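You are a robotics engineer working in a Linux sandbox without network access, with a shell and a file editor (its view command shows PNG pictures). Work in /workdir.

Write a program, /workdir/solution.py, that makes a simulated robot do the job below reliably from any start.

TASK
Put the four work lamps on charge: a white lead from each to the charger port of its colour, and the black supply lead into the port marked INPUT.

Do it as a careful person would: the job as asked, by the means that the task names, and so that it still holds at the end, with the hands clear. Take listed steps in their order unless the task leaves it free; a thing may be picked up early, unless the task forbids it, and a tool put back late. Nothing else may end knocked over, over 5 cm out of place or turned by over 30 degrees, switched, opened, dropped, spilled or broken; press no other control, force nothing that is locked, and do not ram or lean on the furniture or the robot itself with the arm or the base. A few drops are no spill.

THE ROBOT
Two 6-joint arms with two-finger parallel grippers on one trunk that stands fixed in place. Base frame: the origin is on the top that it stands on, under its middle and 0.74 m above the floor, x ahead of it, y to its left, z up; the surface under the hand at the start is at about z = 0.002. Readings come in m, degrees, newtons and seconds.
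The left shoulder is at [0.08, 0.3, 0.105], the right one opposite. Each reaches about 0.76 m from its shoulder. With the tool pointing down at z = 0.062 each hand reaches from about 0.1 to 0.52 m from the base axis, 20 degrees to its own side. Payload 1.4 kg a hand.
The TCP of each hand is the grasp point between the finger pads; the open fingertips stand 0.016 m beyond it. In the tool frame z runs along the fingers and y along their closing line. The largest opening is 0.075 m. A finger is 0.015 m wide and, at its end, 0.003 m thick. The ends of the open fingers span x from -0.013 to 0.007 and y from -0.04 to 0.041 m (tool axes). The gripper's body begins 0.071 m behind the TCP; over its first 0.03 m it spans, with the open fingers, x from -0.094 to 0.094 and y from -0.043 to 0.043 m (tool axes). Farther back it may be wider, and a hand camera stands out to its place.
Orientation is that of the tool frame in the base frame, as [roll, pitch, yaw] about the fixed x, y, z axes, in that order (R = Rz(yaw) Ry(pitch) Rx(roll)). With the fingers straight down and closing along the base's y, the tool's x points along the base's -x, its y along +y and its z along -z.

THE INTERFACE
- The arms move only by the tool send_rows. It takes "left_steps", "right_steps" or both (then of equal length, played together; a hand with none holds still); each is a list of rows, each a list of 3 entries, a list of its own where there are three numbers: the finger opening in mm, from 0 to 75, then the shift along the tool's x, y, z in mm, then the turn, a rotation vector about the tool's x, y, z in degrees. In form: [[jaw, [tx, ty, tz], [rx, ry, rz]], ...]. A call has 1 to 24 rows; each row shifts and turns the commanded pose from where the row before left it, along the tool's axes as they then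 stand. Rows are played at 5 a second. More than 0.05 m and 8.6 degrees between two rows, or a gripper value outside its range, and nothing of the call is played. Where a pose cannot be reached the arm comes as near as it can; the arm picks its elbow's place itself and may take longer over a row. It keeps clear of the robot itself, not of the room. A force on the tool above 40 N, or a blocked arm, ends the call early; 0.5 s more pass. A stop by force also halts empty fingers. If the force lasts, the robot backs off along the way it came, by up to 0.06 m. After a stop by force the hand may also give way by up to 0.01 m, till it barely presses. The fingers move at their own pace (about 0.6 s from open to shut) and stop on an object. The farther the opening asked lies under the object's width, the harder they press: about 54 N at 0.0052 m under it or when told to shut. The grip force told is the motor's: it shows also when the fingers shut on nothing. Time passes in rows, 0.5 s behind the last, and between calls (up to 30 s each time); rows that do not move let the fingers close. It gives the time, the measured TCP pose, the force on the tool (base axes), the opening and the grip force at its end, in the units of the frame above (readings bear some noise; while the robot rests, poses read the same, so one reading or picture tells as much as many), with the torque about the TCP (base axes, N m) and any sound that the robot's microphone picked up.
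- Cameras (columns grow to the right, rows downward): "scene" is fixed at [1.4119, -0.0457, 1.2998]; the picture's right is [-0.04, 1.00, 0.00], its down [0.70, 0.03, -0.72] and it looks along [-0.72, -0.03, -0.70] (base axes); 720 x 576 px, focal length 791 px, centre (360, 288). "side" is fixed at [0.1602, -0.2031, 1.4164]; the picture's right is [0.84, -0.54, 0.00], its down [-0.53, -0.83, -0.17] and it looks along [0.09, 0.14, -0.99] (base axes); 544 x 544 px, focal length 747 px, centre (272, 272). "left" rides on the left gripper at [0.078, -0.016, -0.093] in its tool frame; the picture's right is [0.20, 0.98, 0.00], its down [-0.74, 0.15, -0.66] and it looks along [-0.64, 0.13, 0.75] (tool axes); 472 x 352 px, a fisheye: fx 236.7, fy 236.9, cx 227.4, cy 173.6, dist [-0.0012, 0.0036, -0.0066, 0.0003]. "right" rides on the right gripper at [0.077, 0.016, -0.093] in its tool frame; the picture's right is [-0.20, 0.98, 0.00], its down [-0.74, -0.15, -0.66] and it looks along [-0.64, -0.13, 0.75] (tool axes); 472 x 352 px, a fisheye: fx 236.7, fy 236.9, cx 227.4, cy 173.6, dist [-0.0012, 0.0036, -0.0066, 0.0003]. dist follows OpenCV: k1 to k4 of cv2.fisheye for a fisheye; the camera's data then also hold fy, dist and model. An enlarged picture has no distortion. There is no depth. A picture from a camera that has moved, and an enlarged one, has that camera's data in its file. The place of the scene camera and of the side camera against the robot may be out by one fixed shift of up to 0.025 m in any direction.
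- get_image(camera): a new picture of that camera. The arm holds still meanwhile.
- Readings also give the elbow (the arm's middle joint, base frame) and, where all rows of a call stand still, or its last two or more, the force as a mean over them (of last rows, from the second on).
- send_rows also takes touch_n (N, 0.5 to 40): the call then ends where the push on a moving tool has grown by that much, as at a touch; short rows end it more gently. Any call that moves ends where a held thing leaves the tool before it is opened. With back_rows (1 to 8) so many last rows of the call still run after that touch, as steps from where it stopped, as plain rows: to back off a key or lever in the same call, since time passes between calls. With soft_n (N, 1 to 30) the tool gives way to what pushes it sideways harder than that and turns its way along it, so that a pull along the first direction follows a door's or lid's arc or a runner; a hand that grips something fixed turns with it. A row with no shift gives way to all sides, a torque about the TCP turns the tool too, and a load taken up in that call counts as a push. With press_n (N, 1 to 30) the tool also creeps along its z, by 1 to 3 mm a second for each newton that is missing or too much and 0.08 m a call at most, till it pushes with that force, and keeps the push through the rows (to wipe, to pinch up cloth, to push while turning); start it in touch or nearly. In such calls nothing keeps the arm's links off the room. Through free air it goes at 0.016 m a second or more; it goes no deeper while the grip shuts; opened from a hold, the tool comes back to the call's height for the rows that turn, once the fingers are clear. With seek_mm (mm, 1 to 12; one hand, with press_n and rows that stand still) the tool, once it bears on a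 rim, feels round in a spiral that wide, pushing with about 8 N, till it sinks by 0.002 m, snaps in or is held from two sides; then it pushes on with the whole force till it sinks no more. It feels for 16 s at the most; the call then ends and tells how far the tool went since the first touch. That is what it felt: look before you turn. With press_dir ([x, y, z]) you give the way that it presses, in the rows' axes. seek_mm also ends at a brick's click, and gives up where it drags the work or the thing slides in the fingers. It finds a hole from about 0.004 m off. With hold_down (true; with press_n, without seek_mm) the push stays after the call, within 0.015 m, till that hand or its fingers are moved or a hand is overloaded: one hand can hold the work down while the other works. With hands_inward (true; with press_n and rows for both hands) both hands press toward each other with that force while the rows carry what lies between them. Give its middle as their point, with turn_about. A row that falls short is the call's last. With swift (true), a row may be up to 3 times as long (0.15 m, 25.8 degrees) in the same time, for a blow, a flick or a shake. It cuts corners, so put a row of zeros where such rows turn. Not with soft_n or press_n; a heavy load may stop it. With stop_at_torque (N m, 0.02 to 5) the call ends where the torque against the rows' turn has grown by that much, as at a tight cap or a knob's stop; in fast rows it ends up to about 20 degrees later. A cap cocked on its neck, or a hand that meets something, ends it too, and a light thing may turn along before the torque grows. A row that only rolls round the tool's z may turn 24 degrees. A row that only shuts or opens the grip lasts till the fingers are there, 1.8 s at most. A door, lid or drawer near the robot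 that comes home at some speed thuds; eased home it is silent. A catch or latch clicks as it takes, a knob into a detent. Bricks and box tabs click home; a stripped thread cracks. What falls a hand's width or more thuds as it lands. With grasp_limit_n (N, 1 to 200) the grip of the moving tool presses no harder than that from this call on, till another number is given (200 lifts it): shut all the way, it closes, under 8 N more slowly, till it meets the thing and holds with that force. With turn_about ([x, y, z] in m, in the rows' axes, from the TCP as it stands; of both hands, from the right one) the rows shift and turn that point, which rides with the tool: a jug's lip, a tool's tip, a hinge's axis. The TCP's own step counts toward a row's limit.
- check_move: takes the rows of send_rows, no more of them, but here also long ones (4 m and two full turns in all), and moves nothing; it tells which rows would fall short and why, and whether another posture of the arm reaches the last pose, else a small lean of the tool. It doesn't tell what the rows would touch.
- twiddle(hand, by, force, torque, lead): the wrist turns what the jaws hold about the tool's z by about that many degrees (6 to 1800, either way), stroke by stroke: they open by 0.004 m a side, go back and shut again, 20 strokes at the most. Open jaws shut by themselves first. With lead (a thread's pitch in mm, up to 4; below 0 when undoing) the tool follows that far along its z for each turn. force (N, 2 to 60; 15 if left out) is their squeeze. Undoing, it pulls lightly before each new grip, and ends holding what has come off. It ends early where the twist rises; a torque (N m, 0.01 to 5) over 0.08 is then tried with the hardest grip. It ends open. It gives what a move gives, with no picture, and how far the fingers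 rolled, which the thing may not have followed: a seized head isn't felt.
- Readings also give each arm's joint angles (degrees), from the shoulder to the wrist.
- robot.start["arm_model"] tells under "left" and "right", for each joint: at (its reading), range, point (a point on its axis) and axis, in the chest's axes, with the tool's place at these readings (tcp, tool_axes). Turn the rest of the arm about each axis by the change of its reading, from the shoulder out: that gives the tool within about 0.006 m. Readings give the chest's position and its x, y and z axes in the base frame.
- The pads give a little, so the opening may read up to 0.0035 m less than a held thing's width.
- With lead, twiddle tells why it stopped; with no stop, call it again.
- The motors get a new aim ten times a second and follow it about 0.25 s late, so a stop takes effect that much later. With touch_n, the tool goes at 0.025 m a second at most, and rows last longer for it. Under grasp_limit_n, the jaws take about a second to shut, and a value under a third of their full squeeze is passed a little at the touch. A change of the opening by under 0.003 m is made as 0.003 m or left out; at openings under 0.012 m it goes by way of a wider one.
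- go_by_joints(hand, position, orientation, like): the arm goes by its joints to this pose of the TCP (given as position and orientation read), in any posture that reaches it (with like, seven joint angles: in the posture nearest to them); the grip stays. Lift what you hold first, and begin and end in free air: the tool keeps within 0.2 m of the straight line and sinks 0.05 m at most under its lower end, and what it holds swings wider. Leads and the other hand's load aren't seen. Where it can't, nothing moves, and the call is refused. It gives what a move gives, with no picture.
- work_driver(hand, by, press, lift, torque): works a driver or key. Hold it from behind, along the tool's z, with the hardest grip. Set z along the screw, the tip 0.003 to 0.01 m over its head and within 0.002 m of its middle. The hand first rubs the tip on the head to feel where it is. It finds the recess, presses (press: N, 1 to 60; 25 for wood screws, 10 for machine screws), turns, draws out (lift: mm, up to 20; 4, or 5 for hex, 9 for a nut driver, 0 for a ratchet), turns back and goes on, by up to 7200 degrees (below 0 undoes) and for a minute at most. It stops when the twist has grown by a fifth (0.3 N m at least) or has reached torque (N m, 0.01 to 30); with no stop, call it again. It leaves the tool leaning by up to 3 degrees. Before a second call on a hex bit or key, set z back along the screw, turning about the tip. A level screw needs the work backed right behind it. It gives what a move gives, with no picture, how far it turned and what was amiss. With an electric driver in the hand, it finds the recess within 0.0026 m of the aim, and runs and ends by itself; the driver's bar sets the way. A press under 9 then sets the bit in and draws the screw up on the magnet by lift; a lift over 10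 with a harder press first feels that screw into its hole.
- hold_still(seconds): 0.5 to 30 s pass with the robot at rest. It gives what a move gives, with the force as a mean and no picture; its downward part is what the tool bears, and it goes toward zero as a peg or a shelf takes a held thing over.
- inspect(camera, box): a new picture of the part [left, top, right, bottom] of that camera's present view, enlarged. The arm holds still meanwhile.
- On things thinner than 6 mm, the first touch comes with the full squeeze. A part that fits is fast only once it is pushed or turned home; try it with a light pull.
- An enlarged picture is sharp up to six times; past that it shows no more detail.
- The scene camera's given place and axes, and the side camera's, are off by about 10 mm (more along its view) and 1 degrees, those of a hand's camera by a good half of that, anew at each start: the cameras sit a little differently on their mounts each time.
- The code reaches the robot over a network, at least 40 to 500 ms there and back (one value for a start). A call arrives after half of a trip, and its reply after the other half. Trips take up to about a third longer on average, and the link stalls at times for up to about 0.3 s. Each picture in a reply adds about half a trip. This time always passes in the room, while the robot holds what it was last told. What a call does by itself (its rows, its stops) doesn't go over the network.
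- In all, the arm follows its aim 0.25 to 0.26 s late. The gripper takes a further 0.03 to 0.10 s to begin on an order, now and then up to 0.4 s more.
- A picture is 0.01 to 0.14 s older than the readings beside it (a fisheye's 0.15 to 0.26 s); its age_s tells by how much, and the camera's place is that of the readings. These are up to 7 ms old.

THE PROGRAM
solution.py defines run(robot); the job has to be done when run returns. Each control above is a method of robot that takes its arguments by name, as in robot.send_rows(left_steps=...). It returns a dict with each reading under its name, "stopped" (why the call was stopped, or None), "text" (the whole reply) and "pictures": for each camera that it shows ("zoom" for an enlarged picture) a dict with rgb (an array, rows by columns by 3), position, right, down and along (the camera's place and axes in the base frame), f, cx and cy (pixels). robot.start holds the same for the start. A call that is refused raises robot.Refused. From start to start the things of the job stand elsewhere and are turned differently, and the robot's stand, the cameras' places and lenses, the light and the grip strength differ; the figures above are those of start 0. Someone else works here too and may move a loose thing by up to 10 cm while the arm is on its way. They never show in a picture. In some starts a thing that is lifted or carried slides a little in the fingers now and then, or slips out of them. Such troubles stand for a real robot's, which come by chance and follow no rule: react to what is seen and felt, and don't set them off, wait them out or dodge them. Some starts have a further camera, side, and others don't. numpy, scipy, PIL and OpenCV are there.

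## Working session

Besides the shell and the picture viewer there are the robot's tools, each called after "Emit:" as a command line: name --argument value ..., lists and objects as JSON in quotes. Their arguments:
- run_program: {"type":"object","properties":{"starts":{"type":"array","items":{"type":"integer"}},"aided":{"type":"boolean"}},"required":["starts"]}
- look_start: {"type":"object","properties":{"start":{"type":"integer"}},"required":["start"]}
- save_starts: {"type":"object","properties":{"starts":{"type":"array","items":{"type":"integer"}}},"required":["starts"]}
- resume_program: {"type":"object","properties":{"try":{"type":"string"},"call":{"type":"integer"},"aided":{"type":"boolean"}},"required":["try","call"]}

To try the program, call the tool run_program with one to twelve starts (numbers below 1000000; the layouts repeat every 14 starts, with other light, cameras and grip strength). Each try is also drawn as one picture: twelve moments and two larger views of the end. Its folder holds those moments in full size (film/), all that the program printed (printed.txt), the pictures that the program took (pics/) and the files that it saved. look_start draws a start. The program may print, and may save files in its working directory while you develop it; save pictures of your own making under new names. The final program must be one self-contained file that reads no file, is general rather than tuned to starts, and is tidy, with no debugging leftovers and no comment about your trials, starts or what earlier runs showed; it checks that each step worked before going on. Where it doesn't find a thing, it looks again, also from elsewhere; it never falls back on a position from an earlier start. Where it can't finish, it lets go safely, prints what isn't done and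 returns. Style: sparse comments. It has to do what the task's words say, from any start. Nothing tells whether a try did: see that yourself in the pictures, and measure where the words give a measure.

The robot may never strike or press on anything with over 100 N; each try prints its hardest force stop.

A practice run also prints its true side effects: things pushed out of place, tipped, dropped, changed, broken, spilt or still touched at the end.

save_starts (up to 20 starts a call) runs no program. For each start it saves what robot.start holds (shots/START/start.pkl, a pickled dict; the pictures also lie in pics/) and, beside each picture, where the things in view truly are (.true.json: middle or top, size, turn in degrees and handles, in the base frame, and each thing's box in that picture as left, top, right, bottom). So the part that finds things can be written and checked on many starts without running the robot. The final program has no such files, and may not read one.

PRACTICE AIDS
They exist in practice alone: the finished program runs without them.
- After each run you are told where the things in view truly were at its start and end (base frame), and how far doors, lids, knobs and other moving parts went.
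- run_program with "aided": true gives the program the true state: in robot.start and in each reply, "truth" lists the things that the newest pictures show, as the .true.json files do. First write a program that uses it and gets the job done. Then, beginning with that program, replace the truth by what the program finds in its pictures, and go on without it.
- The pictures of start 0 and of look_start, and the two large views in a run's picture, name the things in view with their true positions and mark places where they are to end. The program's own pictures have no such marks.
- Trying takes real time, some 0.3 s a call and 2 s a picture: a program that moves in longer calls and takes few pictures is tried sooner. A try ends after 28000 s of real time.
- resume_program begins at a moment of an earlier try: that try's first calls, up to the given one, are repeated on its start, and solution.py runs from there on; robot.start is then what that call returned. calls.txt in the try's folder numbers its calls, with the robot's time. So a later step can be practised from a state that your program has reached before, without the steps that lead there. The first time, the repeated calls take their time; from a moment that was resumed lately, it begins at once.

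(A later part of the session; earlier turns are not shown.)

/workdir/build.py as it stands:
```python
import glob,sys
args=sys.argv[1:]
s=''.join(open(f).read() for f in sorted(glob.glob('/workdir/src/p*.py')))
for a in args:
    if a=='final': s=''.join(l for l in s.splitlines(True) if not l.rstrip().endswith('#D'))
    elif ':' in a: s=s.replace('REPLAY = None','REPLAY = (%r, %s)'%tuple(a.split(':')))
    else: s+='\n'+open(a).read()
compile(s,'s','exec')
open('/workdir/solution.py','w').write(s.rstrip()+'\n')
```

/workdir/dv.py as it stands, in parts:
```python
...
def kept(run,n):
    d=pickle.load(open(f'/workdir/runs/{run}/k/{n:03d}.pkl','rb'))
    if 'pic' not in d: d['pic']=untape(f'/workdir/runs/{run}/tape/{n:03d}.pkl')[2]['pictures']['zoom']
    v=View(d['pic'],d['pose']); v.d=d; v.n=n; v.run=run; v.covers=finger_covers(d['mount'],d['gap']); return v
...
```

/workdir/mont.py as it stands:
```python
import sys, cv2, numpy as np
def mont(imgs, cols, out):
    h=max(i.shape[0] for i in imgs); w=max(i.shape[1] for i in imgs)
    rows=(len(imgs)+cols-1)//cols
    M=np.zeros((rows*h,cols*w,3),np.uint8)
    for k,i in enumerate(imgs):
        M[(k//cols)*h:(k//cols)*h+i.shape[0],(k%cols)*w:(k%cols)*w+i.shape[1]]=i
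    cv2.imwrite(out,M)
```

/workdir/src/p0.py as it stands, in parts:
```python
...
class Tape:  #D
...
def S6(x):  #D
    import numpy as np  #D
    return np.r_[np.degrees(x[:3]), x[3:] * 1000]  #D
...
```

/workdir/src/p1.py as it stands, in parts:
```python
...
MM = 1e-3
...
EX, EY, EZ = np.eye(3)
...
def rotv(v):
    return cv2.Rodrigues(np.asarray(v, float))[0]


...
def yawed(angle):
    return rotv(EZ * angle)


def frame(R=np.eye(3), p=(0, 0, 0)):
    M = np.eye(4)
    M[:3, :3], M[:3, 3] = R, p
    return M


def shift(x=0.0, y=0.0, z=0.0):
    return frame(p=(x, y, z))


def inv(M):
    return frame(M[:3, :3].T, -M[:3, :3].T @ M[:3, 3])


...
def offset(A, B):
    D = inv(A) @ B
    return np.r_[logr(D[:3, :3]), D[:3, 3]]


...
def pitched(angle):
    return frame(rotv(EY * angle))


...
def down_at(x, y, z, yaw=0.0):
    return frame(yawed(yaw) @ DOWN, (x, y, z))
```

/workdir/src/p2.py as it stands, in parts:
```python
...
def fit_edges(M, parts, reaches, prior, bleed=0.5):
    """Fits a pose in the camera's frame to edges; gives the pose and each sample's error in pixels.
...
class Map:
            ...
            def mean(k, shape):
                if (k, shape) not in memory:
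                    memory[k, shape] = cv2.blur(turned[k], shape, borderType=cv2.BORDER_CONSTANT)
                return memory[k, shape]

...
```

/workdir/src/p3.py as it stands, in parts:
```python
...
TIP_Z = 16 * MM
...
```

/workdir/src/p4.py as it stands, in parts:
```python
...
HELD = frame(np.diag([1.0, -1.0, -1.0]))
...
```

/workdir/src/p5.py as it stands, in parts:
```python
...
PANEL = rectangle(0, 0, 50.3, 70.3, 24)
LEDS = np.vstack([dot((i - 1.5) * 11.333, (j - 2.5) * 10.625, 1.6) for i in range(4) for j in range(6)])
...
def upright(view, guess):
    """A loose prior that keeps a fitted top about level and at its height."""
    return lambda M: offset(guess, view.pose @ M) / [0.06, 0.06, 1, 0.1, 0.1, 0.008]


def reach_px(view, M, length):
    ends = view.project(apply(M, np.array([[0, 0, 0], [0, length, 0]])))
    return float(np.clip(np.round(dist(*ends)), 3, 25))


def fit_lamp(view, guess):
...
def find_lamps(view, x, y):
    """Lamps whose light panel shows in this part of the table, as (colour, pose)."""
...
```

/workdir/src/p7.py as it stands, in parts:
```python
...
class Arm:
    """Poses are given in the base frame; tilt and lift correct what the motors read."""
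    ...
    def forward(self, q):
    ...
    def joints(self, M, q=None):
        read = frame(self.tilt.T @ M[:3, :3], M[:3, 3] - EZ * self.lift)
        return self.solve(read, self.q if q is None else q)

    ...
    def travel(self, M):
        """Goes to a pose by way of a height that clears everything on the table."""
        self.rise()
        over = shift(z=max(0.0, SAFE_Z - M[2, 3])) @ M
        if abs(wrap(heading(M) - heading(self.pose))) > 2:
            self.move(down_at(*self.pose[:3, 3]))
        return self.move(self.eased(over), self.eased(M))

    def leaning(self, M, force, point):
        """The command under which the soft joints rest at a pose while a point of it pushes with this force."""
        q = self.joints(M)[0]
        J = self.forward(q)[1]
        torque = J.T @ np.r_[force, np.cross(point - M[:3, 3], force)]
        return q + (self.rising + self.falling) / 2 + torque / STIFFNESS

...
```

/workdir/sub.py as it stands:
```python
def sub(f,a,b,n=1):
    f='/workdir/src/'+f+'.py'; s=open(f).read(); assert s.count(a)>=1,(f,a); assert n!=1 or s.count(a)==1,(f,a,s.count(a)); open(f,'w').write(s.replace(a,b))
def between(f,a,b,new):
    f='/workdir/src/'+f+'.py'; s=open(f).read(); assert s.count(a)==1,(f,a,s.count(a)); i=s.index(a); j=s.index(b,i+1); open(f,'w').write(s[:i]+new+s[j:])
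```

```bash
cd /workdir && cat src/p4.py src/p5.py src/p6.py; cat t52.py; cat sm.sh ln.sh; cat e8.py
```

```text
# ---------------------------------------------------------------- plugs
# A plug's frame lies in the middle of its shoulder, x out of the tip, z up.

def ring(x, r, n=24):
    a = np.arange(n) * 2 * np.pi / n
    return np.c_[np.full(n, x), r * np.cos(a), r * np.sin(a)]


def slab(x, w, h):
    return np.array([(x, a * w, b * h) for a in (-1, 1) for b in (-1, 1)], float)


def rounded_box(x0, x1, w, h, r):
    turns = [unit(d) for d in itertools.product((0, 0.5, 1), repeat=3) if max(d) == 1]
    return np.array([(x, a * (w - r), b * (h - r)) + r * d * (s, a, b) for x, s in ((x0 + r, -1), (x1 - r, 1))
                     for a in (-1, 1) for b in (-1, 1) for d in turns])


def arc(x, r, a0, a1, n):
    a = np.radians(np.linspace(a0, a1, n))
    return np.c_[np.full(n, x * MM), r * MM * np.sin(a), r * MM * np.cos(a), np.zeros(n), np.cos(a), -np.sin(a)]


class Shape:
    def __init__(self, width, height, reach, body, tip, creases):
        self.width, self.height, self.reach = width * MM, height * MM, reach * MM
        self.body, self.tip, self.creases = np.vstack(body) * MM, np.vstack(tip) * MM, np.vstack(creases)


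FLAT = Shape(16, 9.4, 9, [rounded_box(-28, 0, 8, 4.7, 2.1)], [slab(0, 6, 2.25), slab(6.95, 6, 2.25), slab(9, 5.4, 0.9)],
             [line((0, -5.5, 2.25), (0, 5.5, 2.25), 12), *(line((9, -5, z), (9, 5, z), 12) for z in (-0.9, 0.9)),
              *(line((0.5, y, 2.25), (6.7, y, 2.25), 8) for y in (-6, 6)),
              *(line((7, 6 * side, 2.25), (9, 5.4 * side, 0.9), 3) for side in (-1, 1))])
ROUND = Shape(10.3, 10.3, 9.05, [ring(-27.7, 4.3), ring(-25.85, 5.16), ring(-0.64, 5.16), ring(0, 4.56)],
              [ring(0, 2.73), ring(7.42, 2.73), ring(9.05, 1.62)],
              [arc(0, 2.73, -65, 65, 9), arc(9.05, 1.62, -70, 70, 7), arc(0, 4.56, -70, 70, 11),
               arc(-0.64, 5.16, -70, 70, 11)])
SHAPES = {"flat": FLAT, "round": ROUND, "black": ROUND}
LIKELY = 0.6


def outline(view, M, points, spacing):
    """Edge samples round a convex part's silhouette, normals outward, and the silhouette itself."""
    uv = view.project(apply(M, points)).astype(np.float32)
    hull = cv2.convexHull(uv, returnPoints=False)[:, 0]
    a, b = points[hull], points[np.roll(hull, -1)]
    run = np.r_[0, np.cumsum(dist(uv[hull], uv[np.roll(hull, -1)]))]
    s = np.arange(spacing / 2, run[-1], spacing)
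    k = np.searchsorted(run, s) - 1
    t = ((s - run[k]) / (run[k + 1] - run[k]))[:, None]
    return np.hstack([a[k] + t * (b[k] - a[k]), unit(b[k] - a[k])]), uv[hull]


def plug_parts(view, M, kind, back=-1.0):
    """The plug's visible edges ahead of x = back."""
    shape = SHAPES[kind]
    px = view.f / M[2, 3] * MM
    body, body_hull = outline(view, M, shape.body, max(2.0, 0.8 * px))
    tip, tip_hull = outline(view, M, shape.tip, max(2.0, 0.8 * px))
    body = body[(body[:, 0] > back) & ((body[:, 0] > -26 * MM) | (np.abs(body[:, 1]) > 3.5 * MM))]
    body = body[~within(tip_hull, view.project(apply(M, body[:, :3])), 0.3 * px)]
    tip = tip[tip[:, 0] > 0.6 * MM]
    if inv(M)[0, 3] > 0.02 and px > 4:
        tip = shape.creases if kind == "flat" else np.vstack([tip, shape.creases])
    else:
        tip = tip[~within(body_hull, view.project(apply(M, tip[:, :3])))]
    return [(view, body, differs), (view, tip, differs)]


def lying(view, guess, loose=1.0):
    """A prior for a plug on the table."""
    return lambda M: offset(guess, view.pose @ M) / [0.02, 0.02 * loose, 0.3, 0.005, 0.005, 0.002 * loose]


def spread(*limits_and_counts):
    axes = [np.linspace(-limit, limit, n) for limit, n in limits_and_counts]
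    return [g.ravel() for g in np.meshgrid(*axes)]


def all_edges(parts):
    return np.vstack([edges for _, edges, _ in parts])


def fit_plug(view, guess, kind, loose=1.0):
    """The pose of a lying plug near the guess and the share of its outline that was found."""
    M = inv(view.pose) @ guess
    px = view.f / np.linalg.norm(M[:3, 3]) * MM
    n = 2 * int(np.clip(1.6 * px, 3, 7)) + 1
    along, front, rear = spread((7 * MM, 2 * n + 1), (3 * MM, n), (3 * MM, n))
    moves = np.c_[0 * along, 0 * along, (front - rear) / 0.028, along, front, 0 * along]
    M = vote(view, M, all_edges(plug_parts(view, M, kind)), moves)[0]
    reaches = np.clip(np.round(np.array([0.9, 0.7, 0.5]) * px), 2, 8)
    M, error = fit_edges(M, lambda M: plug_parts(view, M, kind), reaches, lying(view, guess, loose), 0.3)
    return view.pose @ M, (error < max(0.5, 0.25 * px)).sum() / max(len(error), 30)


def fit_close(view, plug):
    """Like fit_plug, from just above a plug that may also lie with its tail lifted."""
    fits = []
    for guess in (plug.pose, level(plug.pose, plug.pose[2, 3]) @ pitched(0.25)):
        fits += [fit_plug(view, guess @ shift(y=dy * MM), plug.kind, 4.0) for dy in (0, -4, 4)]
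        pose, share = max(fits, key=lambda fit: fit[1])
        if share > 0.9:
            break
    return pose, share


def likeness(view, plug, kind):
    """From 0 to about 1: body, strain relief and cord stand out alike, and all round them is table."""
    shape, M, sign = SHAPES[kind], inv(view.pose) @ plug, -1 if kind == "black" else 1
    x, y = np.meshgrid(np.arange(-62.0, 35), np.arange(-22.0, 23))
    P = apply(M, np.stack([x, y, 0 * x], -1) * MM)
    uv, seen, px = view.project(P), view.sees(P), view.f / np.linalg.norm(M[:3, 3]) * MM
    if seen[(x > -44) & (x < 14) & (np.abs(y) < 11)].mean() < 0.95:
        return 0.0
    colour = np.log(view.sample(uv) + 12)
    tone = sign * colour.mean(-1)
    hull, tip = (outline(view, M, points, 9.0)[1] for points in (shape.body, shape.tip))
    out = ~within(hull, uv, 1.2 * px) & ~within(tip, uv, 1.5 * px) & seen
    body = within(hull, uv, -1.2 * px) & ~within(tip, uv, px) & seen
    flanks = [out & (x > -28) & (x < 0) & (side * y > 0) for side in (-1, 1)]
    close, far = within(hull, uv, 4.5 * px), np.abs(y) > 11
    if body.sum() < 100 or min((flank & part).sum() for flank in flanks for part in (close, far)) < 20:
        return 0.0
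    ground = np.percentile(tone[(flanks[0] | flanks[1]) & close], 35)
    contrast = np.median(tone[body]) - ground
    left, right = (np.median(colour[flank & far], 0) for flank in flanks)
    crevice = contrast > 1.3 or np.abs(left - right).max() > 0.45 or max(np.ptp(left), np.ptp(right)) > 0.3
    if contrast < 0.2 or (crevice and kind == "black"):
        return 0.0
    on = np.clip((tone - ground) / contrast * 2.5 - 0.4, 0, 1)
    thin = np.clip((tone - ndimage.grey_opening(tone, (9, 9))) / contrast * 2.5 - 0.4, 0, 1) * seen

    def share(patch):
        return on[patch].mean() if patch.sum() > 8 else 0.3

    def cord(beyond):
        fan = (beyond > 3) & (beyond < 22) & (np.abs(y) < 4 + 0.7 * beyond)
        return (thin * fan).max(0)[fan.any(0)].mean()

    relief = share(out & (x < -29) & (x > -36) & (np.abs(y) <= 1))
    neck = min(share(out & (x < -31) & (x > -42) & (side * y >= 4) & (side * y <= 8)) for side in (-1, 1))
    nose = share(out & (x > 1) & (x < 14) & (np.abs(y) <= shape.width / MM / 2 + 1))
    stray = sum(share(flank & close) for flank in flanks) + neck + nose + 1.5 * cord(x - 10)
    return max(0.0, 0.55 * share(body) + 0.1 * relief + 0.35 * cord(-35 - x) - 0.25 * stray)


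def middle_of(plug):
    return apply(plug, (-14 * MM, 0, 0))


class Plug:
    """A loose plug; mate is the one at the other end of its lead."""

    def __init__(self, kind, pose, merit=0.0):
        self.kind, self.pose, self.merit, self.mate = kind, pose, merit, None

    @property
    def place(self):
        return middle_of(self.pose)[:2]


def plug_guesses(view, x, y, kinds):
    top = Map(view, x, y, 8 * MM, 1.25 * MM)
    for kind in kinds:
        half, sign = SHAPES[kind].width / MM / 2, -1 if kind == "black" else 1

        def score(box):
            quarters = [box(0, dx, dy * (half - 2.3), 10, 3) for dx in (-7, 7) for dy in (-1, 1)]
            inner = np.min([value for value, _ in quarters], 0)
            sides = np.sort([box(0, dx, dy * (half + 6), 10, 3)[0] for dx in (-7, 7) for dy in (-1, 1)], 0)[2]
            ends = [np.minimum(box(0, dx, -5.5, 5, 3)[0], box(0, dx, 5.5, 5, 3)[0]) for dx in (-23, 23)]
            ends.append(np.minimum(box(0, -32, 0, 9, 7)[0], box(0, 32, 0, 9, 7)[0]))
            clear = (np.min([share for _, share in quarters], 0) > 0.9) & (box(1, 0, 0, 24, 6)[0] < 0.36)
            return np.where(clear, inner - np.max([sides, *ends], 0) - 0.06, 0).astype(np.float32)

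        peaks = top.sweep([sign * top.tone, top.vivid], np.radians(np.arange(0, 180, 10)), score, 0.01)
        for (_, middle), turn in itertools.product(peaks[:16], (0, np.pi)):
            yield kind, level(middle, TABLE_Z + SHAPES[kind].height / 2) @ frame(yawed(turn)) @ shift(14 * MM)


def examine(view, guess, kind):
    """The plug of this kind that fits best near the guess; a merit over LIKELY means that it is one."""
    plugs = []
    for pitch, loose, doubt in ((0.0, 1.0, 0.0), (0.4, 4.0, 0.03)):
        pose, share = fit_plug(view, guess @ pitched(pitch), kind, loose)
        alike = likeness(view, pose, kind)
        plugs.append(Plug(kind, pose, (share + alike) / 2 - doubt))
        if share > 0.78 or alike < 0.36:
            break
    return max(plugs, key=lambda plug: plug.merit)


def find_plugs(view, x, y, kinds=tuple(SHAPES), least=LIKELY):
    """Plugs lying in this part of the table, best first."""
    found, kept = [], []
    for kind, guess in plug_guesses(view, x, y, kinds):
        if likeness(view, guess, kind) > 0.1:
            along = max((-11, -6, 0, 6, 11), key=lambda d: likeness(view, guess @ shift(d * MM), kind))
            found += [examine(view, guess @ shift(d * MM), kind) for d in {0, along}]
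    # The top of a flat plug can pass for a round one, but not the other way round.
    for plug in sorted(found, key=lambda p: -p.merit - 0.12 * (p.kind == "flat")):
        if plug.merit > least and all(dist(plug.place, other.place) > 0.014 for other in kept):
            kept.append(plug)
    return kept


def fit_seated(view, port, kind):
    """How deep in mm a plug sits in a port, by the part of it that shows, and the share of its edges found."""
    shape = SHAPES[kind]
    view.hide(block(port, (0, 40), (-60, 60), (-26, 26.5)))
    home = inv(view.pose) @ port

    def parts(M):
        return plug_parts(view, M, kind)[:1]

    def prior(M):
        return offset(home, M) / [0.02, 0.02, 0.02, 0.01, 0.0006, 0.0003]

    along, aside = spread((6 * MM, 31), (2 * MM, 9))
    M = home @ shift(-3 * MM)
    M = vote(view, M, all_edges(parts(M)), np.c_[0 * along, 0 * along, 0 * along, along, aside, 0 * along])[0]
    M, error = fit_edges(M, parts, (5, 4, 3), prior, 0.3)
    return (offset(home, M)[3] + shape.reach) / MM, (error < 1.2).sum() / max(len(error), 30)


HELD = frame(np.diag([1.0, -1.0, -1.0]))
GRIP_BACK = 17 * MM


def usual_hold(kind):
    """Where a plug sits in the tool frame when it was pinched with the fingertips on the table."""
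    return shift(GRIP_BACK, 0, TIP_Z - SHAPES[kind].height / 2) @ HELD


def fit_held(view, mount, kind, guess, play):
    """The pose of a held plug in the tool frame, and the share of its edges that was found."""
    eye = inv(mount)

    def parts(M):
        return plug_parts(view, M, kind, max(-12 * MM, 11 * MM - (mount @ M)[0, 3]))

    def prior(M):
        return offset(guess, mount @ M) / [0.01, 0.04, 0.012, 0.006, 0.0003, play]

    along, down, pitch = spread((9 * MM, 91), (4 * MM, 5), (0.16, 5))
    M = eye @ guess
    M = vote(view, M, all_edges(parts(M)), np.c_[0 * along, pitch, 0 * along, along, 0 * along, down])[0]
    M, error = fit_edges(M, parts, (8, 5, 3, 3), prior, 0.3)
    return mount @ M, (error < 1.2).mean()


# ---------------------------------------------------------------- lamps and charger
# Their frames lie on top, x toward the side with the ports.

LABELS = (-64, -32, 32, 64)
HUES = {"red": 0, "yellow": 48, "green": 130, "blue": 222}
LAMP_PORT = frame(yawed(np.pi), (35 * MM, 0, -26.1 * MM))
CHARGER_PORT = frame(yawed(np.pi), (13.4 * MM, 0, -26 * MM))


def rectangle(x, y, length, width, n, cut=2.5):
    a, b = length / 2, width / 2
    ends = [((a, cut - b), (a, b - cut)), ((a - cut, b), (cut - a, b)),
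            ((-a, b - cut), (-a, cut - b)), ((cut - a, -b), (a - cut, -b))]
    return np.vstack([line((x + q[0], y + q[1], 0), (x + p[0], y + p[1], 0), n) for p, q in ends])


def dot(x, y, r):
    a = np.arange(8) * np.pi / 4
    return np.c_[(x + r * np.cos(a)) * MM, (y + r * np.sin(a)) * MM, 0 * a, np.sin(a), -np.cos(a), 0 * a]


PANEL = rectangle(0, 0, 50.3, 70.3, 24)
LEDS = np.vstack([dot((i - 1.5) * 11.333, (j - 2.5) * 10.625, 1.6) for i in range(4) for j in range(6)])
LABEL_EDGES = [rectangle(0, y, 19.8, 28, 16).reshape(2, 2, 16, 6)[:, k].reshape(-1, 6) for y in LABELS for k in (0, 1)]


def leaves_white(gradient):
    return -gradient.min(-1)


def enters_white(gradient):
    return gradient.max(-1)


def leaves_yellow(gradient):
    return gradient[..., 2] - gradient[..., :2].mean(-1)


def colour_at(view, M, points):
    """The name of the colour that a view shows at these points (mm) of a frame, or None."""
    P = apply(inv(view.pose) @ M, np.array(points) * MM)
    P = P[view.sees(P)]
    if len(P) < len(points) / 3:
        return None
    hsv = cv2.cvtColor(view.sample(view.project(P)[None]) / 255, cv2.COLOR_RGB2HSV)[0]
    votes = {name: hsv[np.abs(wrap(np.radians(hsv[:, 0] - hue))) < (0.42 if hue < 60 else 0.75), 1]
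             for name, hue in HUES.items()}
    name = max(votes, key=lambda n: votes[n].sum())
    return name if (votes[name] > 0.25).sum() > 0.4 * len(P) else None


def upright(view, guess):
    """A loose prior that keeps a fitted top about level and at its height."""
    return lambda M: offset(guess, view.pose @ M) / [0.06, 0.06, 1, 0.1, 0.1, 0.008]


def reach_px(view, M, length):
    ends = view.project(apply(M, np.array([[0, 0, 0], [0, length, 0]])))
    return float(np.clip(np.round(dist(*ends)), 3, 25))


def fit_lamp(view, guess):
    M = inv(view.pose) @ guess
    wide, prior = reach_px(view, M, 6 * MM), upright(view, guess)
    panel = [(view, PANEL, leaves_white)]
    M, error = fit_edges(M, lambda M: panel, (wide, wide, wide // 2 + 1, 3), prior)
    if len(error) < 55 or (error < 1.3).mean() < 0.7:
        return None
    if wide >= 9:
        M, error = fit_edges(M, lambda M: panel + [(view, LEDS, leaves_yellow)], (3, 2, 2), prior)
    M = view.pose @ M
    return M if (error < 1).mean() > 0.5 and abs(M[2, 3] - guess[2, 3]) < 0.02 and M[2, 2] > 0.985 else None


def find_lamps(view, x, y):
    """Lamps whose light panel shows in this part of the table, as (colour, pose)."""
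    top = Map(view, x, y, TOP_Z, 1.5 * MM)

    def score(box):
        inner, share = box(0, 0, 0, 46, 66)
        value, sides = np.where(share > 0.55, 3.0, 0), 0
        for dx, dy, length, width in ((29, 0, 5, 60), (-29, 0, 5, 60), (0, 39, 40, 5), (0, -39, 40, 5)):
            rim, seen = box(0, dx, dy, length, width)
            value, sides = np.minimum(value, np.where(seen > 0.25, inner - rim, 3)), sides + (seen > 0.25)
        return np.where(sides >= 3, value + 0.2 * sides - 1.2, 0).astype(np.float32)

    found = []
    rim = rectangle(0, 0, 60, 79, 8, 6)[:, :3] / MM
    for _, guess in top.sweep([np.log(top.rgb.min(2) + 25)], np.radians(np.arange(-48, 49, 4)), score, 0.04)[:6]:
        M = fit_lamp(view, guess)
        colour = None if M is None else colour_at(view, M, rim)
        if colour:
            found.append((colour, M))
    return found


def label_colours(view, M):
    spots = [(x, dy) for x in (-7, 0, 7) for dy in (-10, 0, 10) if x or dy]
    return [colour_at(view, M, [(x, y + dy, 0) for x, dy in spots]) for y in LABELS]


def label_rows(view, x, y, least):
    """Guesses for the charger's pose at which so many labels show."""
    top = Map(view, x, y, TOP_Z, 1.5 * MM)

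    def score(box):
        value, count = 0, 0
        for y in LABELS:
            label, share = box(0, 0, y, 16, 24)
            beside = y + np.sign(y) * (18 if abs(y) > 40 else -18)
            ground = np.maximum(box(0, -14, y, 6, 24)[0], box(0, 0, beside, 16, 5)[0])
            value = value + (share > 0.5) * (np.minimum(label - ground, 0.6) - 0.12)
            count = count + (share > 0.5)
        return np.where(count >= least, value, 0).astype(np.float32)

    yield from (guess for _, guess in top.sweep([top.vivid], np.radians(np.arange(-16, 17, 2)), score, 0.02)[:4])


def find_charger(view, guesses, colours=None):
    """The charger's pose by its row of labels, and their colours. Once these are known, two labels are enough."""
    best = 0.6, None, None
    for guess in guesses:
        M = inv(view.pose) @ guess
        wide = reach_px(view, M, 3.5 * MM)
        M, error = fit_edges(M, lambda M: [(view, edges, enters_white) for edges in LABEL_EDGES],
                             (wide, wide, wide // 2 + 1, 3, 2), upright(view, guess), 1.0)
        seen = label_colours(view, view.pose @ M)
        if colours:
            right = any(seen) and all(a == b for a, b in zip(seen, colours) if a)
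        else:
            right = len(set(seen) - {None}) == 4
        share = (error < 1).sum() / max(len(error), 135)
        if right and share > best[0]:
            best = share, view.pose @ M, seen
        if best[0] > 0.85:
            break
    return best[1:]
# ---------------------------------------------------------------- cords, rails and free table

STEPS = np.array(sorted(((a, b) for a in range(-2, 3) for b in range(-2, 3) if math.gcd(a, b) == 1),
                        key=lambda step: np.arctan2(step[1], step[0])))


def cord_gaps(view, plugs):
    """For each round and flat plug: how many mm of white cord are missing on the best smooth way between them."""
    tails = np.array([apply(plug.pose, (-38 * MM, 0, 0))[:2] for plug in plugs])
    loops = np.array([apply(plug.pose, (-0.14, 0, 0))[:2] for plug in plugs])
    low, high = np.minimum(loops - 0.09, tails - 0.03).min(0), np.maximum(loops + 0.09, tails + 0.03).max(0)
    top = Map(view, (low[0], high[0]), (low[1], high[1]), TABLE_Z + 2 * MM, MM)
    tone, seen = np.log(top.rgb.min(2) + 12), ndimage.binary_erosion(top.seen, iterations=4)[::2, ::2]
    nodes = np.arange(len(STEPS) * seen.size).reshape(len(STEPS), *seen.shape)
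    i, j = np.indices(seen.shape)
    starts, ends, costs = [], [], []
    for k, step in enumerate(STEPS):
        along = unit(step)
        across = along[::-1] * [-1, 1]

        def stripe(side):
            spots = [(2 * np.stack([j, i], -1) + (side * across + d * along)[::-1]) for d in (-3, -1, 1, 3)]
            return np.mean([view.sample(spot, tone) for spot in spots], 0)

        middle = np.maximum(stripe(-0.5), stripe(0.5))
        white = sum(np.clip((middle - stripe(side)) / 0.3, 0, 1) for side in (-5, 5)) / 2
        missing = np.where(seen, 1.02 - white ** 2, 0.4) * 2 * np.linalg.norm(step)
        ok = (i >= 2) & (j >= 2) & (i < seen.shape[0] - 2) & (j < seen.shape[1] - 2)
        for turn in (-1, 0, 1):
            starts.append(nodes[(k + turn) % len(STEPS)][ok])
            ends.append(nodes[k, i[ok] + step[0], j[ok] + step[1]])
            costs.append(missing[ok] + 0.7 * abs(turn))
    graph = sparse.csr_matrix((np.concatenate(costs), (np.concatenate(starts), np.concatenate(ends))),
                              shape=(nodes.size, nodes.size))

    def gate(plug, tail, sign):
        a, b = np.round((tail - low) / (2 * MM)).astype(int)
        return nodes[unit(STEPS) @ (sign * plug.pose[:2, 0]) > 0.85, a - 1:a + 2, b - 1:b + 2].ravel()

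    gaps = {}
    for start, tail in zip(plugs, tails):
        if start.kind == "round":
            reached = csgraph.dijkstra(graph, indices=gate(start, tail, -1), min_only=True, limit=150)
            gaps.update({(start, end): reached[gate(end, far, 1)].min()
                         for end, far in zip(plugs, tails) if end.kind == "flat"})
    return gaps


RAIL_Z = 35 * MM


def find_rail(view, x, y):
    """A wooden rail that runs along y: the x of its front and the y of its two ends as far as it shows, or None."""
    top = Map(view, x, y, RAIL_Z, MM)
    red, green, blue = np.moveaxis(np.log(cv2.blur(top.rgb, (3, 3)) + 5), -1, 0)
    wood = top.seen & (red - blue > 0.28) & (red - blue < 1.1) & (red - green > 0.08) & (green - blue > 0.1)
    wood = cv2.morphologyEx(wood.astype(np.uint8), cv2.MORPH_CLOSE, np.ones((3, 13), np.uint8))
    parts, count = ndimage.label(ndimage.binary_opening(wood, np.ones((8, 40))))
    bars = []
    for part in range(1, count + 1):
        points = top.points[parts == part]
        length = np.ptp(points[:, 1])
        width = len(points) * MM ** 2 / length
        if length > 0.1 and 0.011 < width < 0.03:
            bars.append((length, points[:, 0].mean() + width / 2, points[:, 1].min(), points[:, 1].max()))
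    return max(bars)[1:] if bars else None


def clutter(view, places):
    """For each place, the share of a plug's room there that is not bare table."""
    low, high = places.min(0) - 0.04, places.max(0) + 0.04
    top = Map(view, (low[0], high[0]), (low[1], high[1]), TABLE_Z + 2 * MM, 1.5 * MM)
    taken = (np.abs(top.tone - ndimage.median_filter(top.tone, 23)) > 0.16) | (top.vivid > 0.35)
    share = cv2.blur(np.where(top.seen, taken, 0.3).astype(np.float32), (25, 39))
    return share[tuple(((places - low) / top.cell).astype(int).T)]


from dv import *
guess=frame(rotv(np.radians([0.39,1.46,5.79])),np.array([182.64,210.33,55.08])/1000)
ims=[]
for n in (446,449,450):
    v=kept('026_start40',n); best=None
    for roll in (0,-0.15,0.15,-0.3,0.3):
        g=guess@shift(0.035,0,-0.026)@frame(rotv(EX*roll))@shift(-0.035,0,0.026)
        M=inv(v.pose)@g; wide=reach_px(v,M,6*MM)
        M,e=fit_edges(M,lambda M:[(v,PANEL,leaves_white)],(wide,wide,wide,wide//2+1,3),lambda M: offset(g,v.pose@M)/[.3,.3,1,.1,.1,.03])
        print(n,roll,wide,S6(offset(np.eye(4),v.pose@M)),len(e),(e<1.3).mean())
        if best is None or (e<1.3).mean()>best[0]: best=(e<1.3).mean(),M
    ims.append(draw(v,[(v.project(apply(best[1],np.vstack([PANEL,LEDS])[:,:3])),(0,0,255)),(v.project(apply(inv(v.pose)@guess,PANEL[:,:3])),(0,255,0))],1.3))
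mont(ims,3,'v/a.png')
#!/bin/bash
for r in runs/$1_start*; do echo "== $r $(tail -1 $r/log.txt)"; grep "TROUBLE\|STOPPED\|REFUSED" $r/log.txt | cut -c1-210; cat $r/printed.txt | tail -5; done
#!/bin/bash
# lines of calls a..b
python - "$@" <<'P'
import sys,re
r,a,b=sys.argv[1],int(sys.argv[2]),int(sys.argv[3])
for l in open('/workdir/runs/%s/log.txt'%r):
    m=re.match(r'(   \.)?\s*([\d.]+)\s+(\d+) ',l)
    if m and a<=int(m[3])<=b and (len(sys.argv)<5 or not re.search(sys.argv[4],l)): print(l.rstrip()[:200])
P
class Done(BaseException): pass
def behind(pitch, below=14):
    return shift(5.8 * MM, 0, TIP_Z - below * MM) @ frame(rotv(EY * pitch)) @ shift(28 * MM) @ HELD
def new_check(self, port):
    arm = self.visit(port.holder) if port.y is None else self.use(self.arm_for(port).side)
    depth = self.depth_in(arm, port)
    if CLOCK[1] < REPLAY[1]: return depth >= SEATED_DEPTH
    hold = behind(-0.05)
    log('tool z', (port.plug_at(0) @ inv(hold))[:3, 2])
    arm.jaw = 16
    for height in (35, 25, 0):
        self.sight(arm, port.holder, port.y or 0)
        arm.move(port.plug_at(depth - 4, 0, height) @ inv(hold), step=0.006, free=height > 0)
    log('behind', self.tip(arm, port, hold))
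    arm.grip(8)
    arm.move(port.plug_at(depth - 1) @ inv(hold), step=0.006, free=False)
    tip = self.tip(arm, port, hold)
    log('behind', tip, arm.gap / MM)
    for force in (4, 8, 11, 14, 16, 18, 20, 22, 24, 26):
        plug = port.plug_at(tip[0] + 1, *tip[1:])
        command = arm.leaning(plug @ inv(hold), force * port.pose[:3, 0], apply(plug, (-28 * MM, 0, 0)))
        if not arm.allows([command]): break
        now = arm.solve(arm.command, arm.q)[0]
        steps = int(np.abs(command - now).max() / 0.1) + 1
        arm.drive([now + (command - now) * min(1, k / steps) for k in range(1, steps + 3)])
        tip = self.tip(arm, port, hold)
        log('push', force, tip, arm.force, arm.gap / MM)
        if force in (8, 20): self.robot_ = arm.robot.get_image(camera='scene')
        if 'snap' in arm.heard: break
    arm.relax(); arm.adrift = True
    arm.move(shift(0.004) @ arm.pose, step=0.008, free=False)
    arm.grip(14)
    arm.rise()
    log('after', self.depth_in(arm, port))
    raise Done
old_check = Job.check
def check(self, port):
    if port.name == 'red port' and CLOCK[1] > REPLAY[1] - 10: return new_check(self, port)
    return old_check(self, port)
Job.check = check
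old_run = run
def run(robot):
    try: old_run(robot)
    except Done: pass
```

```bash
cd /workdir && cp -r src old/src_c7 && cat dv.py && cat sub.py && python - <<'E'
from sub import *
between('p5','def fit_lamp(view, guess):','def find_lamps(','''def fit_lamp(view, guess, starts=((0, 0), (0, 4), (0, -4), (4, 0), (-4, 0))):
    """A lamp's pose by its light panel, tried from so many mm beside the guess, or None."""
    M, prior, share = inv(view.pose) @ guess, upright(view, guess), 0.0
    wide, panel = reach_px(view, M, 6 * MM), [(view, PANEL, leaves_white)]
    for start in [M @ shift(x * MM, y * MM) for x, y in starts]:
        fit, error = fit_edges(start, lambda M: panel, (wide, wide, wide // 2 + 1, 3), prior)
        if len(error) >= 55 and (error < 1.3).mean() > share:
            M, share = fit, (error < 1.3).mean()
        if share > 0.88:
            break
    if share < 0.7:
        return None
    parts = panel + [(view, LEDS, leaves_yellow)] * (wide >= 9)
    M, error = fit_edges(M, lambda M: parts, (3, 2, 2), prior)
    M = view.pose @ M
    return M if (error < 1).mean() > 0.5 and abs(M[2, 3] - guess[2, 3]) < 0.02 and M[2, 2] > 0.985 else None


''')
sub('p5','M = fit_lamp(view, guess)\n','M = fit_lamp(view, guess, [(0, 0)])\n')
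E
python build.py && cat > t54.py <<'E'
from dv import *
guess=frame(rotv(np.radians([0.39,1.46,5.79])),np.array([182.64,210.33,55.08])/1000)
import time
for n in (446,449,450):
    v=kept('026_start40',n); t=time.time(); M=fit_lamp(v,guess)
    print(n, None if M is None else S6(offset(np.eye(4),M)), time.time()-t)
E
python t54.py; ./ln.sh 026_start40 430 470 " short |move "
```

```text
import sys, json, pickle, glob, os, importlib, types
import numpy as np, cv2
np.set_printoptions(precision=2,suppress=True,linewidth=200)
exec(compile(''.join(open(f).read() for f in sorted(glob.glob('/workdir/src/p*.py'))),'sol','exec'))
from mont import mont
def loadpic(path):
    path=path.replace('.png','')
    d=json.load(open(path+'.json')); d['rgb']=cv2.imread(path+'.png')[:,:,::-1].copy(); return d
def oldpic(p):
    return dict(rgb=p.rgb,f=p.K[0,0],cx=p.K[0,2],cy=p.K[1,2],right=p.T[:3,0],down=p.T[:3,1],along=p.T[:3,2],position=p.T[:3,3])
def draw(view,sets,scale=1,gain=1):
    im=cv2.resize(np.clip(view.rgb*gain,0,255).astype(np.uint8)[:,:,::-1],None,fx=scale,fy=scale,interpolation=cv2.INTER_CUBIC).copy()
    for uv,col in sets:
        for p in np.asarray(uv).reshape(-1,2):
            if np.abs(p).max()<5000: cv2.circle(im,tuple(np.round(((p+.5)*scale-.5)*16).astype(int)),16,col,-1,cv2.LINE_AA,4)
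    return im
def show6(x): return np.r_[np.degrees(x[:3]),x[3:]*1000]
def kept(run,n):
    d=pickle.load(open(f'/workdir/runs/{run}/k/{n:03d}.pkl','rb'))
    if 'pic' not in d: d['pic']=untape(f'/workdir/runs/{run}/tape/{n:03d}.pkl')[2]['pictures']['zoom']
    v=View(d['pic'],d['pose']); v.d=d; v.n=n; v.run=run; v.covers=finger_covers(d['mount'],d['gap']); return v
def allkept(run): return [kept(run,int(os.path.basename(f)[:-4])) for f in sorted(glob.glob(f'/workdir/runs/{run}/k/*.pkl'))]
OUT[0]='/tmp'
def u8(a): return np.clip(a,0,255).astype(np.uint8)[:,:,::-1].copy()
SURV=[r[5+9:] for r in sorted(glob.glob('/workdir/runs/019_start*')+glob.glob('/workdir/runs/020_start*'),key=lambda r:r[-2:])]
def sview(run,n):
    v=kept(run,n); m=pickle.load(open('/workdir/mounts.pkl','rb'))[run,v.d['side']]
    v.pose=v.pose@inv(v.d['mount'])@m; v.covers=finger_covers(m,v.d['gap']); return v
def truth(start):
    T={}
    for f in glob.glob('/workdir/shots/%d/pics/*.true.json'%(start%14)):
        for t in json.load(open(f))['things']: T[t['name'],tuple(t['centre'])]=t
    return list(T.values())
KIND={'white flat plug':'flat','white round plug':'round'}
def true_plugs(start):
    return [(KIND.get(t['name'],'black'),np.array(t['centre']),np.radians(t['yaw']+90)) for t in truth(start) if 'plug' in t['name']]
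def sub(f,a,b,n=1):
    f='/workdir/src/'+f+'.py'; s=open(f).read(); assert s.count(a)>=1,(f,a); assert n!=1 or s.count(a)==1,(f,a,s.count(a)); open(f,'w').write(s.replace(a,b))
def between(f,a,b,new):
    f='/workdir/src/'+f+'.py'; s=open(f).read(); assert s.count(a)==1,(f,a,s.count(a)); i=s.index(a); j=s.index(b,i+1); open(f,'w').write(s[:i]+new+s[j:])
446 [  0.39   1.47   5.79 182.64 210.33  55.09] 0.10531258583068848
449 [  0.86  -0.66   5.24 182.94 206.    54.16] 0.1962132453918457
450 [  0.68  -0.63   5.03 182.95 206.12  54.33] 0.18377161026000977
   . 488.0 431 pic 431 left press/tip/sight
   . 488.0 431 tip [0.06 1.31 0.08 0.8  0.21 0.43] F [ 0.8  2.2 -1.2] site [189.12 208.61  53.86] [-0.22  0.55 -0.05]
   . 489.8 434 pic 434 left press/tip/sight
   . 489.8 434 tip [-0.59 -0.49 -6.28  2.78  0.19  0.4 ] F [ 1.6  1.4 -0.4] site [183.97 209.22  54.28] [0.11 0.8  5.83]
 489.8 434 push 5 [0. 0. 0.] [2.78 0.19 0.4 ] [ 1.6  1.4 -0.4]
   . 491.4 437 pic 437 left press/tip/sight
   . 491.4 437 tip [-0.26 -0.12 -1.36  3.03  0.22  0.43] F [ 8.4 -1.4  1.8] site [184.65 209.27  54.37] [0.13 1.   6.02]
 491.4 437 push 5 [0. 0. 0.] [3.03 0.22 0.43] [ 8.4 -1.4  1.8]
   . 492.9 440 pic 440 left press/tip/sight
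   . 492.9 440 tip [-0.26 -0.15 -0.99  3.63  0.22  0.42] F [ 9.2 -1.2  1. ] site [183.87 209.66  54.66] [0.12 1.08 5.94]
 492.9 440 push 8 [0. 0. 0.] [3.63 0.22 0.42] [ 9.2 -1.2  1. ]
   . 494.5 443 pic 443 left press/tip/sight
   . 494.5 443 tip [-0.17 -0.19 -0.77  4.81  0.2   0.42] F [13.4 -1.2  0.6] site [183.19 210.03  54.71] [0.29 1.25 5.82]
 494.5 443 push 11 [0. 0. 0.] [4.81 0.2  0.42] [13.4 -1.2  0.6]
   . 496.0 446 pic 446 left press/tip/sight
   . 496.0 446 tip [-0.17 -0.19 -0.65  5.4   0.2   0.42] F [15.8  1.   0.1] site [182.64 210.33  55.08] [0.39 1.46 5.79]
 496.0 446 push 14 [0. 0. 0.] [5.4  0.2  0.42] [15.8  1.   0.1]
 498.1 448 heard snap
   . 498.1 449 pic 449 left press/tip/sight
   . 498.1 450 pic 450 left press/tip/sight
 498.1 450 TROUBLE serve it is not to be seen where it stood serve/insert/press/tip/sight
   . 506.1 455 pic 455 left attempt/put_down/lay
 506.1 455 lay [360. 209.] [360. 209.] 0.135
 514.2 460 SERVE blue lamp
   . 516.5 462 pic 462 left settle/visit/sight
   . 516.5 463 pic 463 left settle/visit/sight
   . 522.5 466 pic 466 right visit/find_the_lamps/overview
   . 522.5 466 trim right [ 2.41 -1.87  0.02] -0.735
   . 525.4 468 pic 468 right visit/find_the_lamps/overview
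   . 525.4 468 trim right [ 1.57 -3.14  0.06] -1.57
```

```bash
cd /workdir && grep -h seated runs/02[56]_start*/log.txt | awk '{print $NF}' | sort -n | head -5; ./ln.sh 026_start32 440 620 " short |move |pic |tip |trim" | cut -c1-150 | head -70; grep " short " runs/026_start32/log.txt | tail -2 | cut -c1-900; cat build.py
```

```text
1
1
1
1
1
 680.1 440 push 11 [0. 0. 0.] [3.78 0.24 0.23] [8.8 1.2 0.8]
 682.8 443 push 14 [0. 0. 0.] [3.9  0.26 0.26] [14.   2.3 -0.3]
 685.5 447 push 16 [0. 0. 0.] [4.07 0.24 0.26] [15.6 -0.4 -0.3]
 696.4 456 seated red port 4.12 1
 700.5 459 seated red port 3.97 1
 717.0 472 push 8 [0. 0. 0.] [ 4.46  0.68 -2.7 ] [12.1 -1.6 -0.9]
 719.5 475 push 11 [0. 0. 0.] [ 4.52  0.71 -2.75] [11.9 -2.8 -1.1]
 721.9 478 push 14 [0. 0. 0.] [ 4.56  0.71 -2.79] [15.8 -1.6 -2.4]
 724.4 481 push 17 [0. 0. 0.] [ 4.77  0.7  -2.9 ] [15.9 -1.9 -3. ]
 727.4 485 push 18 [0. 0. 0.] [ 5.16  0.67 -3.  ] [19.  -1.3 -2. ]
 730.3 489 push 18 [0.   0.   0.04] [ 5.36  0.68 -2.99] [20.  -1.6 -2.7]
 741.1 514 STOPPED right stopped in row 3 (right hand): the arm was blocked (hand on something outside); the commanded pose is now the measured one []
 741.1 515 push 18 [0. 0. 0.] [ 5.58  0.63 -3.16] [ 1.3 -0.1  0.1]
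 745.2 518 STOPPED right stopped in row 7 (right hand): the arm was blocked (hand on something outside); the commanded pose is now the measured one []
 745.2 519 push 18 [0.   0.   0.04] [ 5.69  0.6  -3.4 ] [ 1.7 -0.6 -0.3]
 757.0 544 STOPPED right stopped in row 7 (right hand): the arm was blocked (hand on something outside); the commanded pose is now the measured one []
 757.0 545 push 18 [0. 0. 0.] [ 5.72  0.61 -3.68] [0.9 0.2 0.6]
 761.1 548 STOPPED right stopped in row 7 (right hand): the arm was blocked (hand on something outside); the commanded pose is now the measured one []
 761.1 549 push 18 [0.   0.   0.04] [ 5.79  0.59 -3.68] [ 2.  -0.3  0.8]
 776.6 573 seated red port 5.79 1
 779.8 576 seated red port 5.54 1
 796.2 589 push 8 [0. 0. 0.] [5.47 0.92 0.95] [ 7.  -0.5 -1.8]
 798.6 592 push 8 [0. 0. 0.] [5.58 0.9  0.8 ] [12.3 -1.   0.4]
 801.0 595 push 11 [0. 0. 0.] [5.58 1.   0.65] [15.  -0.1 -0.2]
 803.6 598 push 14 [0. 0. 0.] [5.63 1.1  0.48] [15.1  1.3  1.2]
 806.0 601 push 17 [0. 0. 0.] [5.65 1.11 0.51] [18.3  0.4 -1. ]
 808.9 605 push 18 [0. 0. 0.] [5.77 0.94 0.74] [21.1 -0.9 -0.8]
 811.7 609 push 18 [0.   0.   0.04] [5.97 0.99 0.75] [18.3 -2.3 -0.9]
 889.2 747 short right hand would fall short: row 1, 2 (row 1: the arm would meet the robot's body; short by 0.018 m and 5.0 degrees; no clear posture reaches the last pose from here)
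 889.2 748 short right hand would fall short: row 1, 2 (row 1: the arm would meet the robot's body; short by 0.009 m and 3.0 degrees; no clear posture reaches the last pose from here)
import glob,sys
args=sys.argv[1:]
s=''.join(open(f).read() for f in sorted(glob.glob('/workdir/src/p*.py')))
for a in args:
    if a=='final': s=''.join(l for l in s.splitlines(True) if not l.rstrip().endswith('#D'))
    elif ':' in a: s=s.replace('REPLAY = None','REPLAY = (%r, %s)'%tuple(a.split(':')))
    else: s+='\n'+open(a).read()
compile(s,'s','exec')
open('/workdir/solution.py','w').write(s.rstrip()+'\n')
```

```bash
cd /workdir && cat > e9.py <<'E'
def run(robot):
    robot = Tape(robot)
    arm = Arm(robot, 'right')
    arm.travel(down_at(0.30, -0.28, 0.1))
    for name, x, y in (('red4', 0.22, -0.279), ('lamp', 0.22, -0.27), ('green4', 0.22, -0.247)):
        port = frame(yawed(np.pi), (x, y, 0.028))
        plug = port @ shift(-4 * MM)
        for pitch, roll in ((-0.06, 0), (-0.25, 0), (-0.45, 0), (-0.65, 0), (-0.85, 0), (-0.06, 0.4), (-0.06, -0.4), (0.15, 0)):
            if name != 'red4' and (roll or pitch not in (-0.06, -0.45)): continue
            hold = shift(7.2 * MM, 0, TIP_Z - 12 * MM) @ pitched(pitch) @ frame(rotv(EX * roll)) @ shift(28 * MM) @ HELD
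            M = plug @ inv(hold)
            low, high, why = 0, 48, ''
            for _ in range(5):
                f = (low + high) / 2
                q = arm.leaning(M, f * port[:3, 0], plug[:3, 3])
                rows = arm.rows([arm.forward(q)[0]])[0]
                text = robot.check_move(right_steps=rows[:24])['text']
                if 'fall short' in text: high, why = f, text
                else: low = f
            q = arm.leaning(M, low * port[:3, 0], plug[:3, 3])
            C = arm.forward(q)[0]
            print(name, pitch, roll, 'toolz', np.round(M[:3, 2], 2), 'max', low, 'q0', np.round(np.degrees(arm.joints(M)[0])), 'q', np.round(np.degrees(q)), 'cmd', np.round(C[:3, 3] * 1000), np.round(C[:3, 2], 2), why[40:150])
E
python build.py e9.py
```

```text
(no output)
```

Emit:
run_program --starts '[4]'

```text
start 4: the program ran to its end; ended at 18 s after 61 calls; force stops 0; side effects: none; picture: runs/027_start4/film.png
truly, at the start (base frame, m): white lead middle [0.417, -0.486, 0.004]; white flat plug middle [0.33, -0.431, 0.007], turned 66.0 degrees; white round plug middle [0.304, -0.475, 0.007], turned 73.0 degrees; white lead middle [0.405, -0.38, 0.004]; white flat plug middle [0.326, -0.307, 0.007], turned 59.0 degrees; white round plug middle [0.299, -0.353, 0.007], turned 62.0 degrees; white lead middle [0.419, 0.008, 0.004]; white flat plug middle [0.315, -0.024, 0.007], turned 93.0 degrees; white round plug middle [0.312, 0.03, 0.007], turned 93.0 degrees; white lead middle [0.331, 0.128, 0.004]; white flat plug middle [0.241, 0.066, 0.007], turned 110.0 degrees; white round plug middle [0.222, 0.117, 0.007], turned 110.0 degrees; black supply lead middle [0.348, -0.124, 0.004]; black round plug middle [0.297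, -0.184, 0.007], turned 86.0 degrees; lantern deck middle [0.382, 0.368, 0.028], turned 82.0 degrees; led board middle [0.211, 0.282, 0.043], turned 90.0 degrees
truly, at the end (base frame, m): white lead middle [0.417, -0.486, 0.004]; white flat plug middle [0.33, -0.431, 0.007], turned 66.0 degrees; white round plug middle [0.304, -0.475, 0.007], turned 73.0 degrees; white lead middle [0.405, -0.38, 0.004]; white flat plug middle [0.326, -0.307, 0.007], turned 59.0 degrees; white round plug middle [0.299, -0.353, 0.007], turned 62.0 degrees; white lead middle [0.419, 0.008, 0.004]; white flat plug middle [0.315, -0.024, 0.007], turned 93.0 degrees; white round plug middle [0.312, 0.03, 0.007], turned 93.0 degrees; white lead middle [0.331, 0.128, 0.004]; white flat plug middle [0.241, 0.066, 0.007], turned 110.0 degrees; white round plug middle [0.222, 0.117, 0.007], turned 110.0 degrees; black supply lead middle [0.348, -0.124, 0.004]; black round plug middle [0.297, -0.184, 0.007], turned 86.0 degrees; lantern deck middle [0.382, 0.368, 0.028], turned 82.0 degrees; yellow work lamp middle [0.192, -0.372, 0.028], turned 89.0 degrees
 by 0.014 m and 6.0 degrees; no clear posture reaches the l
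red4 -0.65 0 toolz [-0.61  0.   -0.8 ] max 7.5 q0 [  4.  34. 102.  82.  88.   3.] q [  4.  34. 103.  89.  88.   3.] cmd [ 235. -279.   49.] [-0.72 -0.01 -0.69] 6: joint 4 at its end (1 is at the shoulder); short by 0.012 m and 7.0 degrees; no clear posture reaches the l
red4 -0.85 0 toolz [-0.75  0.   -0.66] max 0 q0 [ 3. 44. 95. 90. 87.  2.] q [ 4. 44. 94. 90. 87.  2.] cmd [ 261. -279.   26.] [-0.75 -0.   -0.66] 7: joint 4 at its end (1 is at the shoulder); short by 0.01 m and 7.0 degrees; no clear posture reaches the la
red4 -0.06 0.4 toolz [-0.06  0.39 -0.92] max 16.5 q0 [-10.   5. 126.  57.  68. -12.] q [ -9.   6. 129.  79.  71. -12.] cmd [ 162. -272.   66.] [-0.46  0.4  -0.79] 5: the arm would meet the robot's body; short by 0.006 m and 2.0 degrees; no clear posture reaches the last po
red4 -0.06 -0.4 toolz [-0.06 -0.39 -0.92] max 22.5 q0 [ 19.   8. 122.  61. 110.  22.] q [ 19.   9. 127.  89. 103.  22.] cmd [ 138. -294.   90.] [-0.58 -0.43 -0.69] ow 5: joint 4 at its end (1 is at the shoulder); short by 0.009 m and 3.0 degrees; no clear posture reaches th
red4 0.15 0 toolz [ 0.15 -0.   -0.99] max 10.5 q0 [  6. -11. 135.  47.  91.   6.] q [  6. -10. 137.  62.  90.   6.] cmd [ 182. -283.   36.] [-0.16 -0.01 -0.99] 3: the arm would meet the robot's body; short by 0.008 m and 1.0 degrees; no clear posture reaches the last po
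lamp -0.06 0 toolz [-0.06  0.   -1.  ] max 21.0 q0 [  7.   2. 125.  56.  90.   7.] q [  7.   3. 130.  85.  87.   7.] cmd [ 128. -278.   84.] [-0.62 -0.03 -0.79] 5: the arm would meet the robot's body; short by 0.011 m and 2.0 degrees; no clear posture reaches the last po
lamp -0.45 0 toolz [-0.43  0.   -0.9 ] max 13.5 q0 [  6.  23. 109.  73.  88.   5.] q [  6.  24. 112.  88.  87.   5.] cmd [ 200. -272.   71.] [-0.7  -0.02 -0.71] 6: joint 4 at its end (1 is at the shoulder); short by 0.014 m and 6.0 degrees; no clear posture reaches the l
green4 -0.06 0 toolz [-0.06  0.   -1.  ] max 21.0 q0 [ 12.   3. 125.  56.  89.  12.] q [ 13.   4. 129.  85.  85.  12.] cmd [ 130. -261.   83.] [-0.61 -0.05 -0.79] 5: the arm would meet the robot's body; short by 0.013 m and 3.0 degrees; no clear posture reaches the last po
green4 -0.45 0 toolz [-0.43  0.   -0.9 ] max 13.5 q0 [ 10.  24. 108.  73.  86.   9.] q [ 10.  25. 111.  88.  84.   9.] cmd [ 200. -251.   70.] [-0.7  -0.03 -0.72] 6: joint 4 at its end (1 is at the shoulder); short by 0.018 m and 8.0 degrees; no clear posture reaches the l
```

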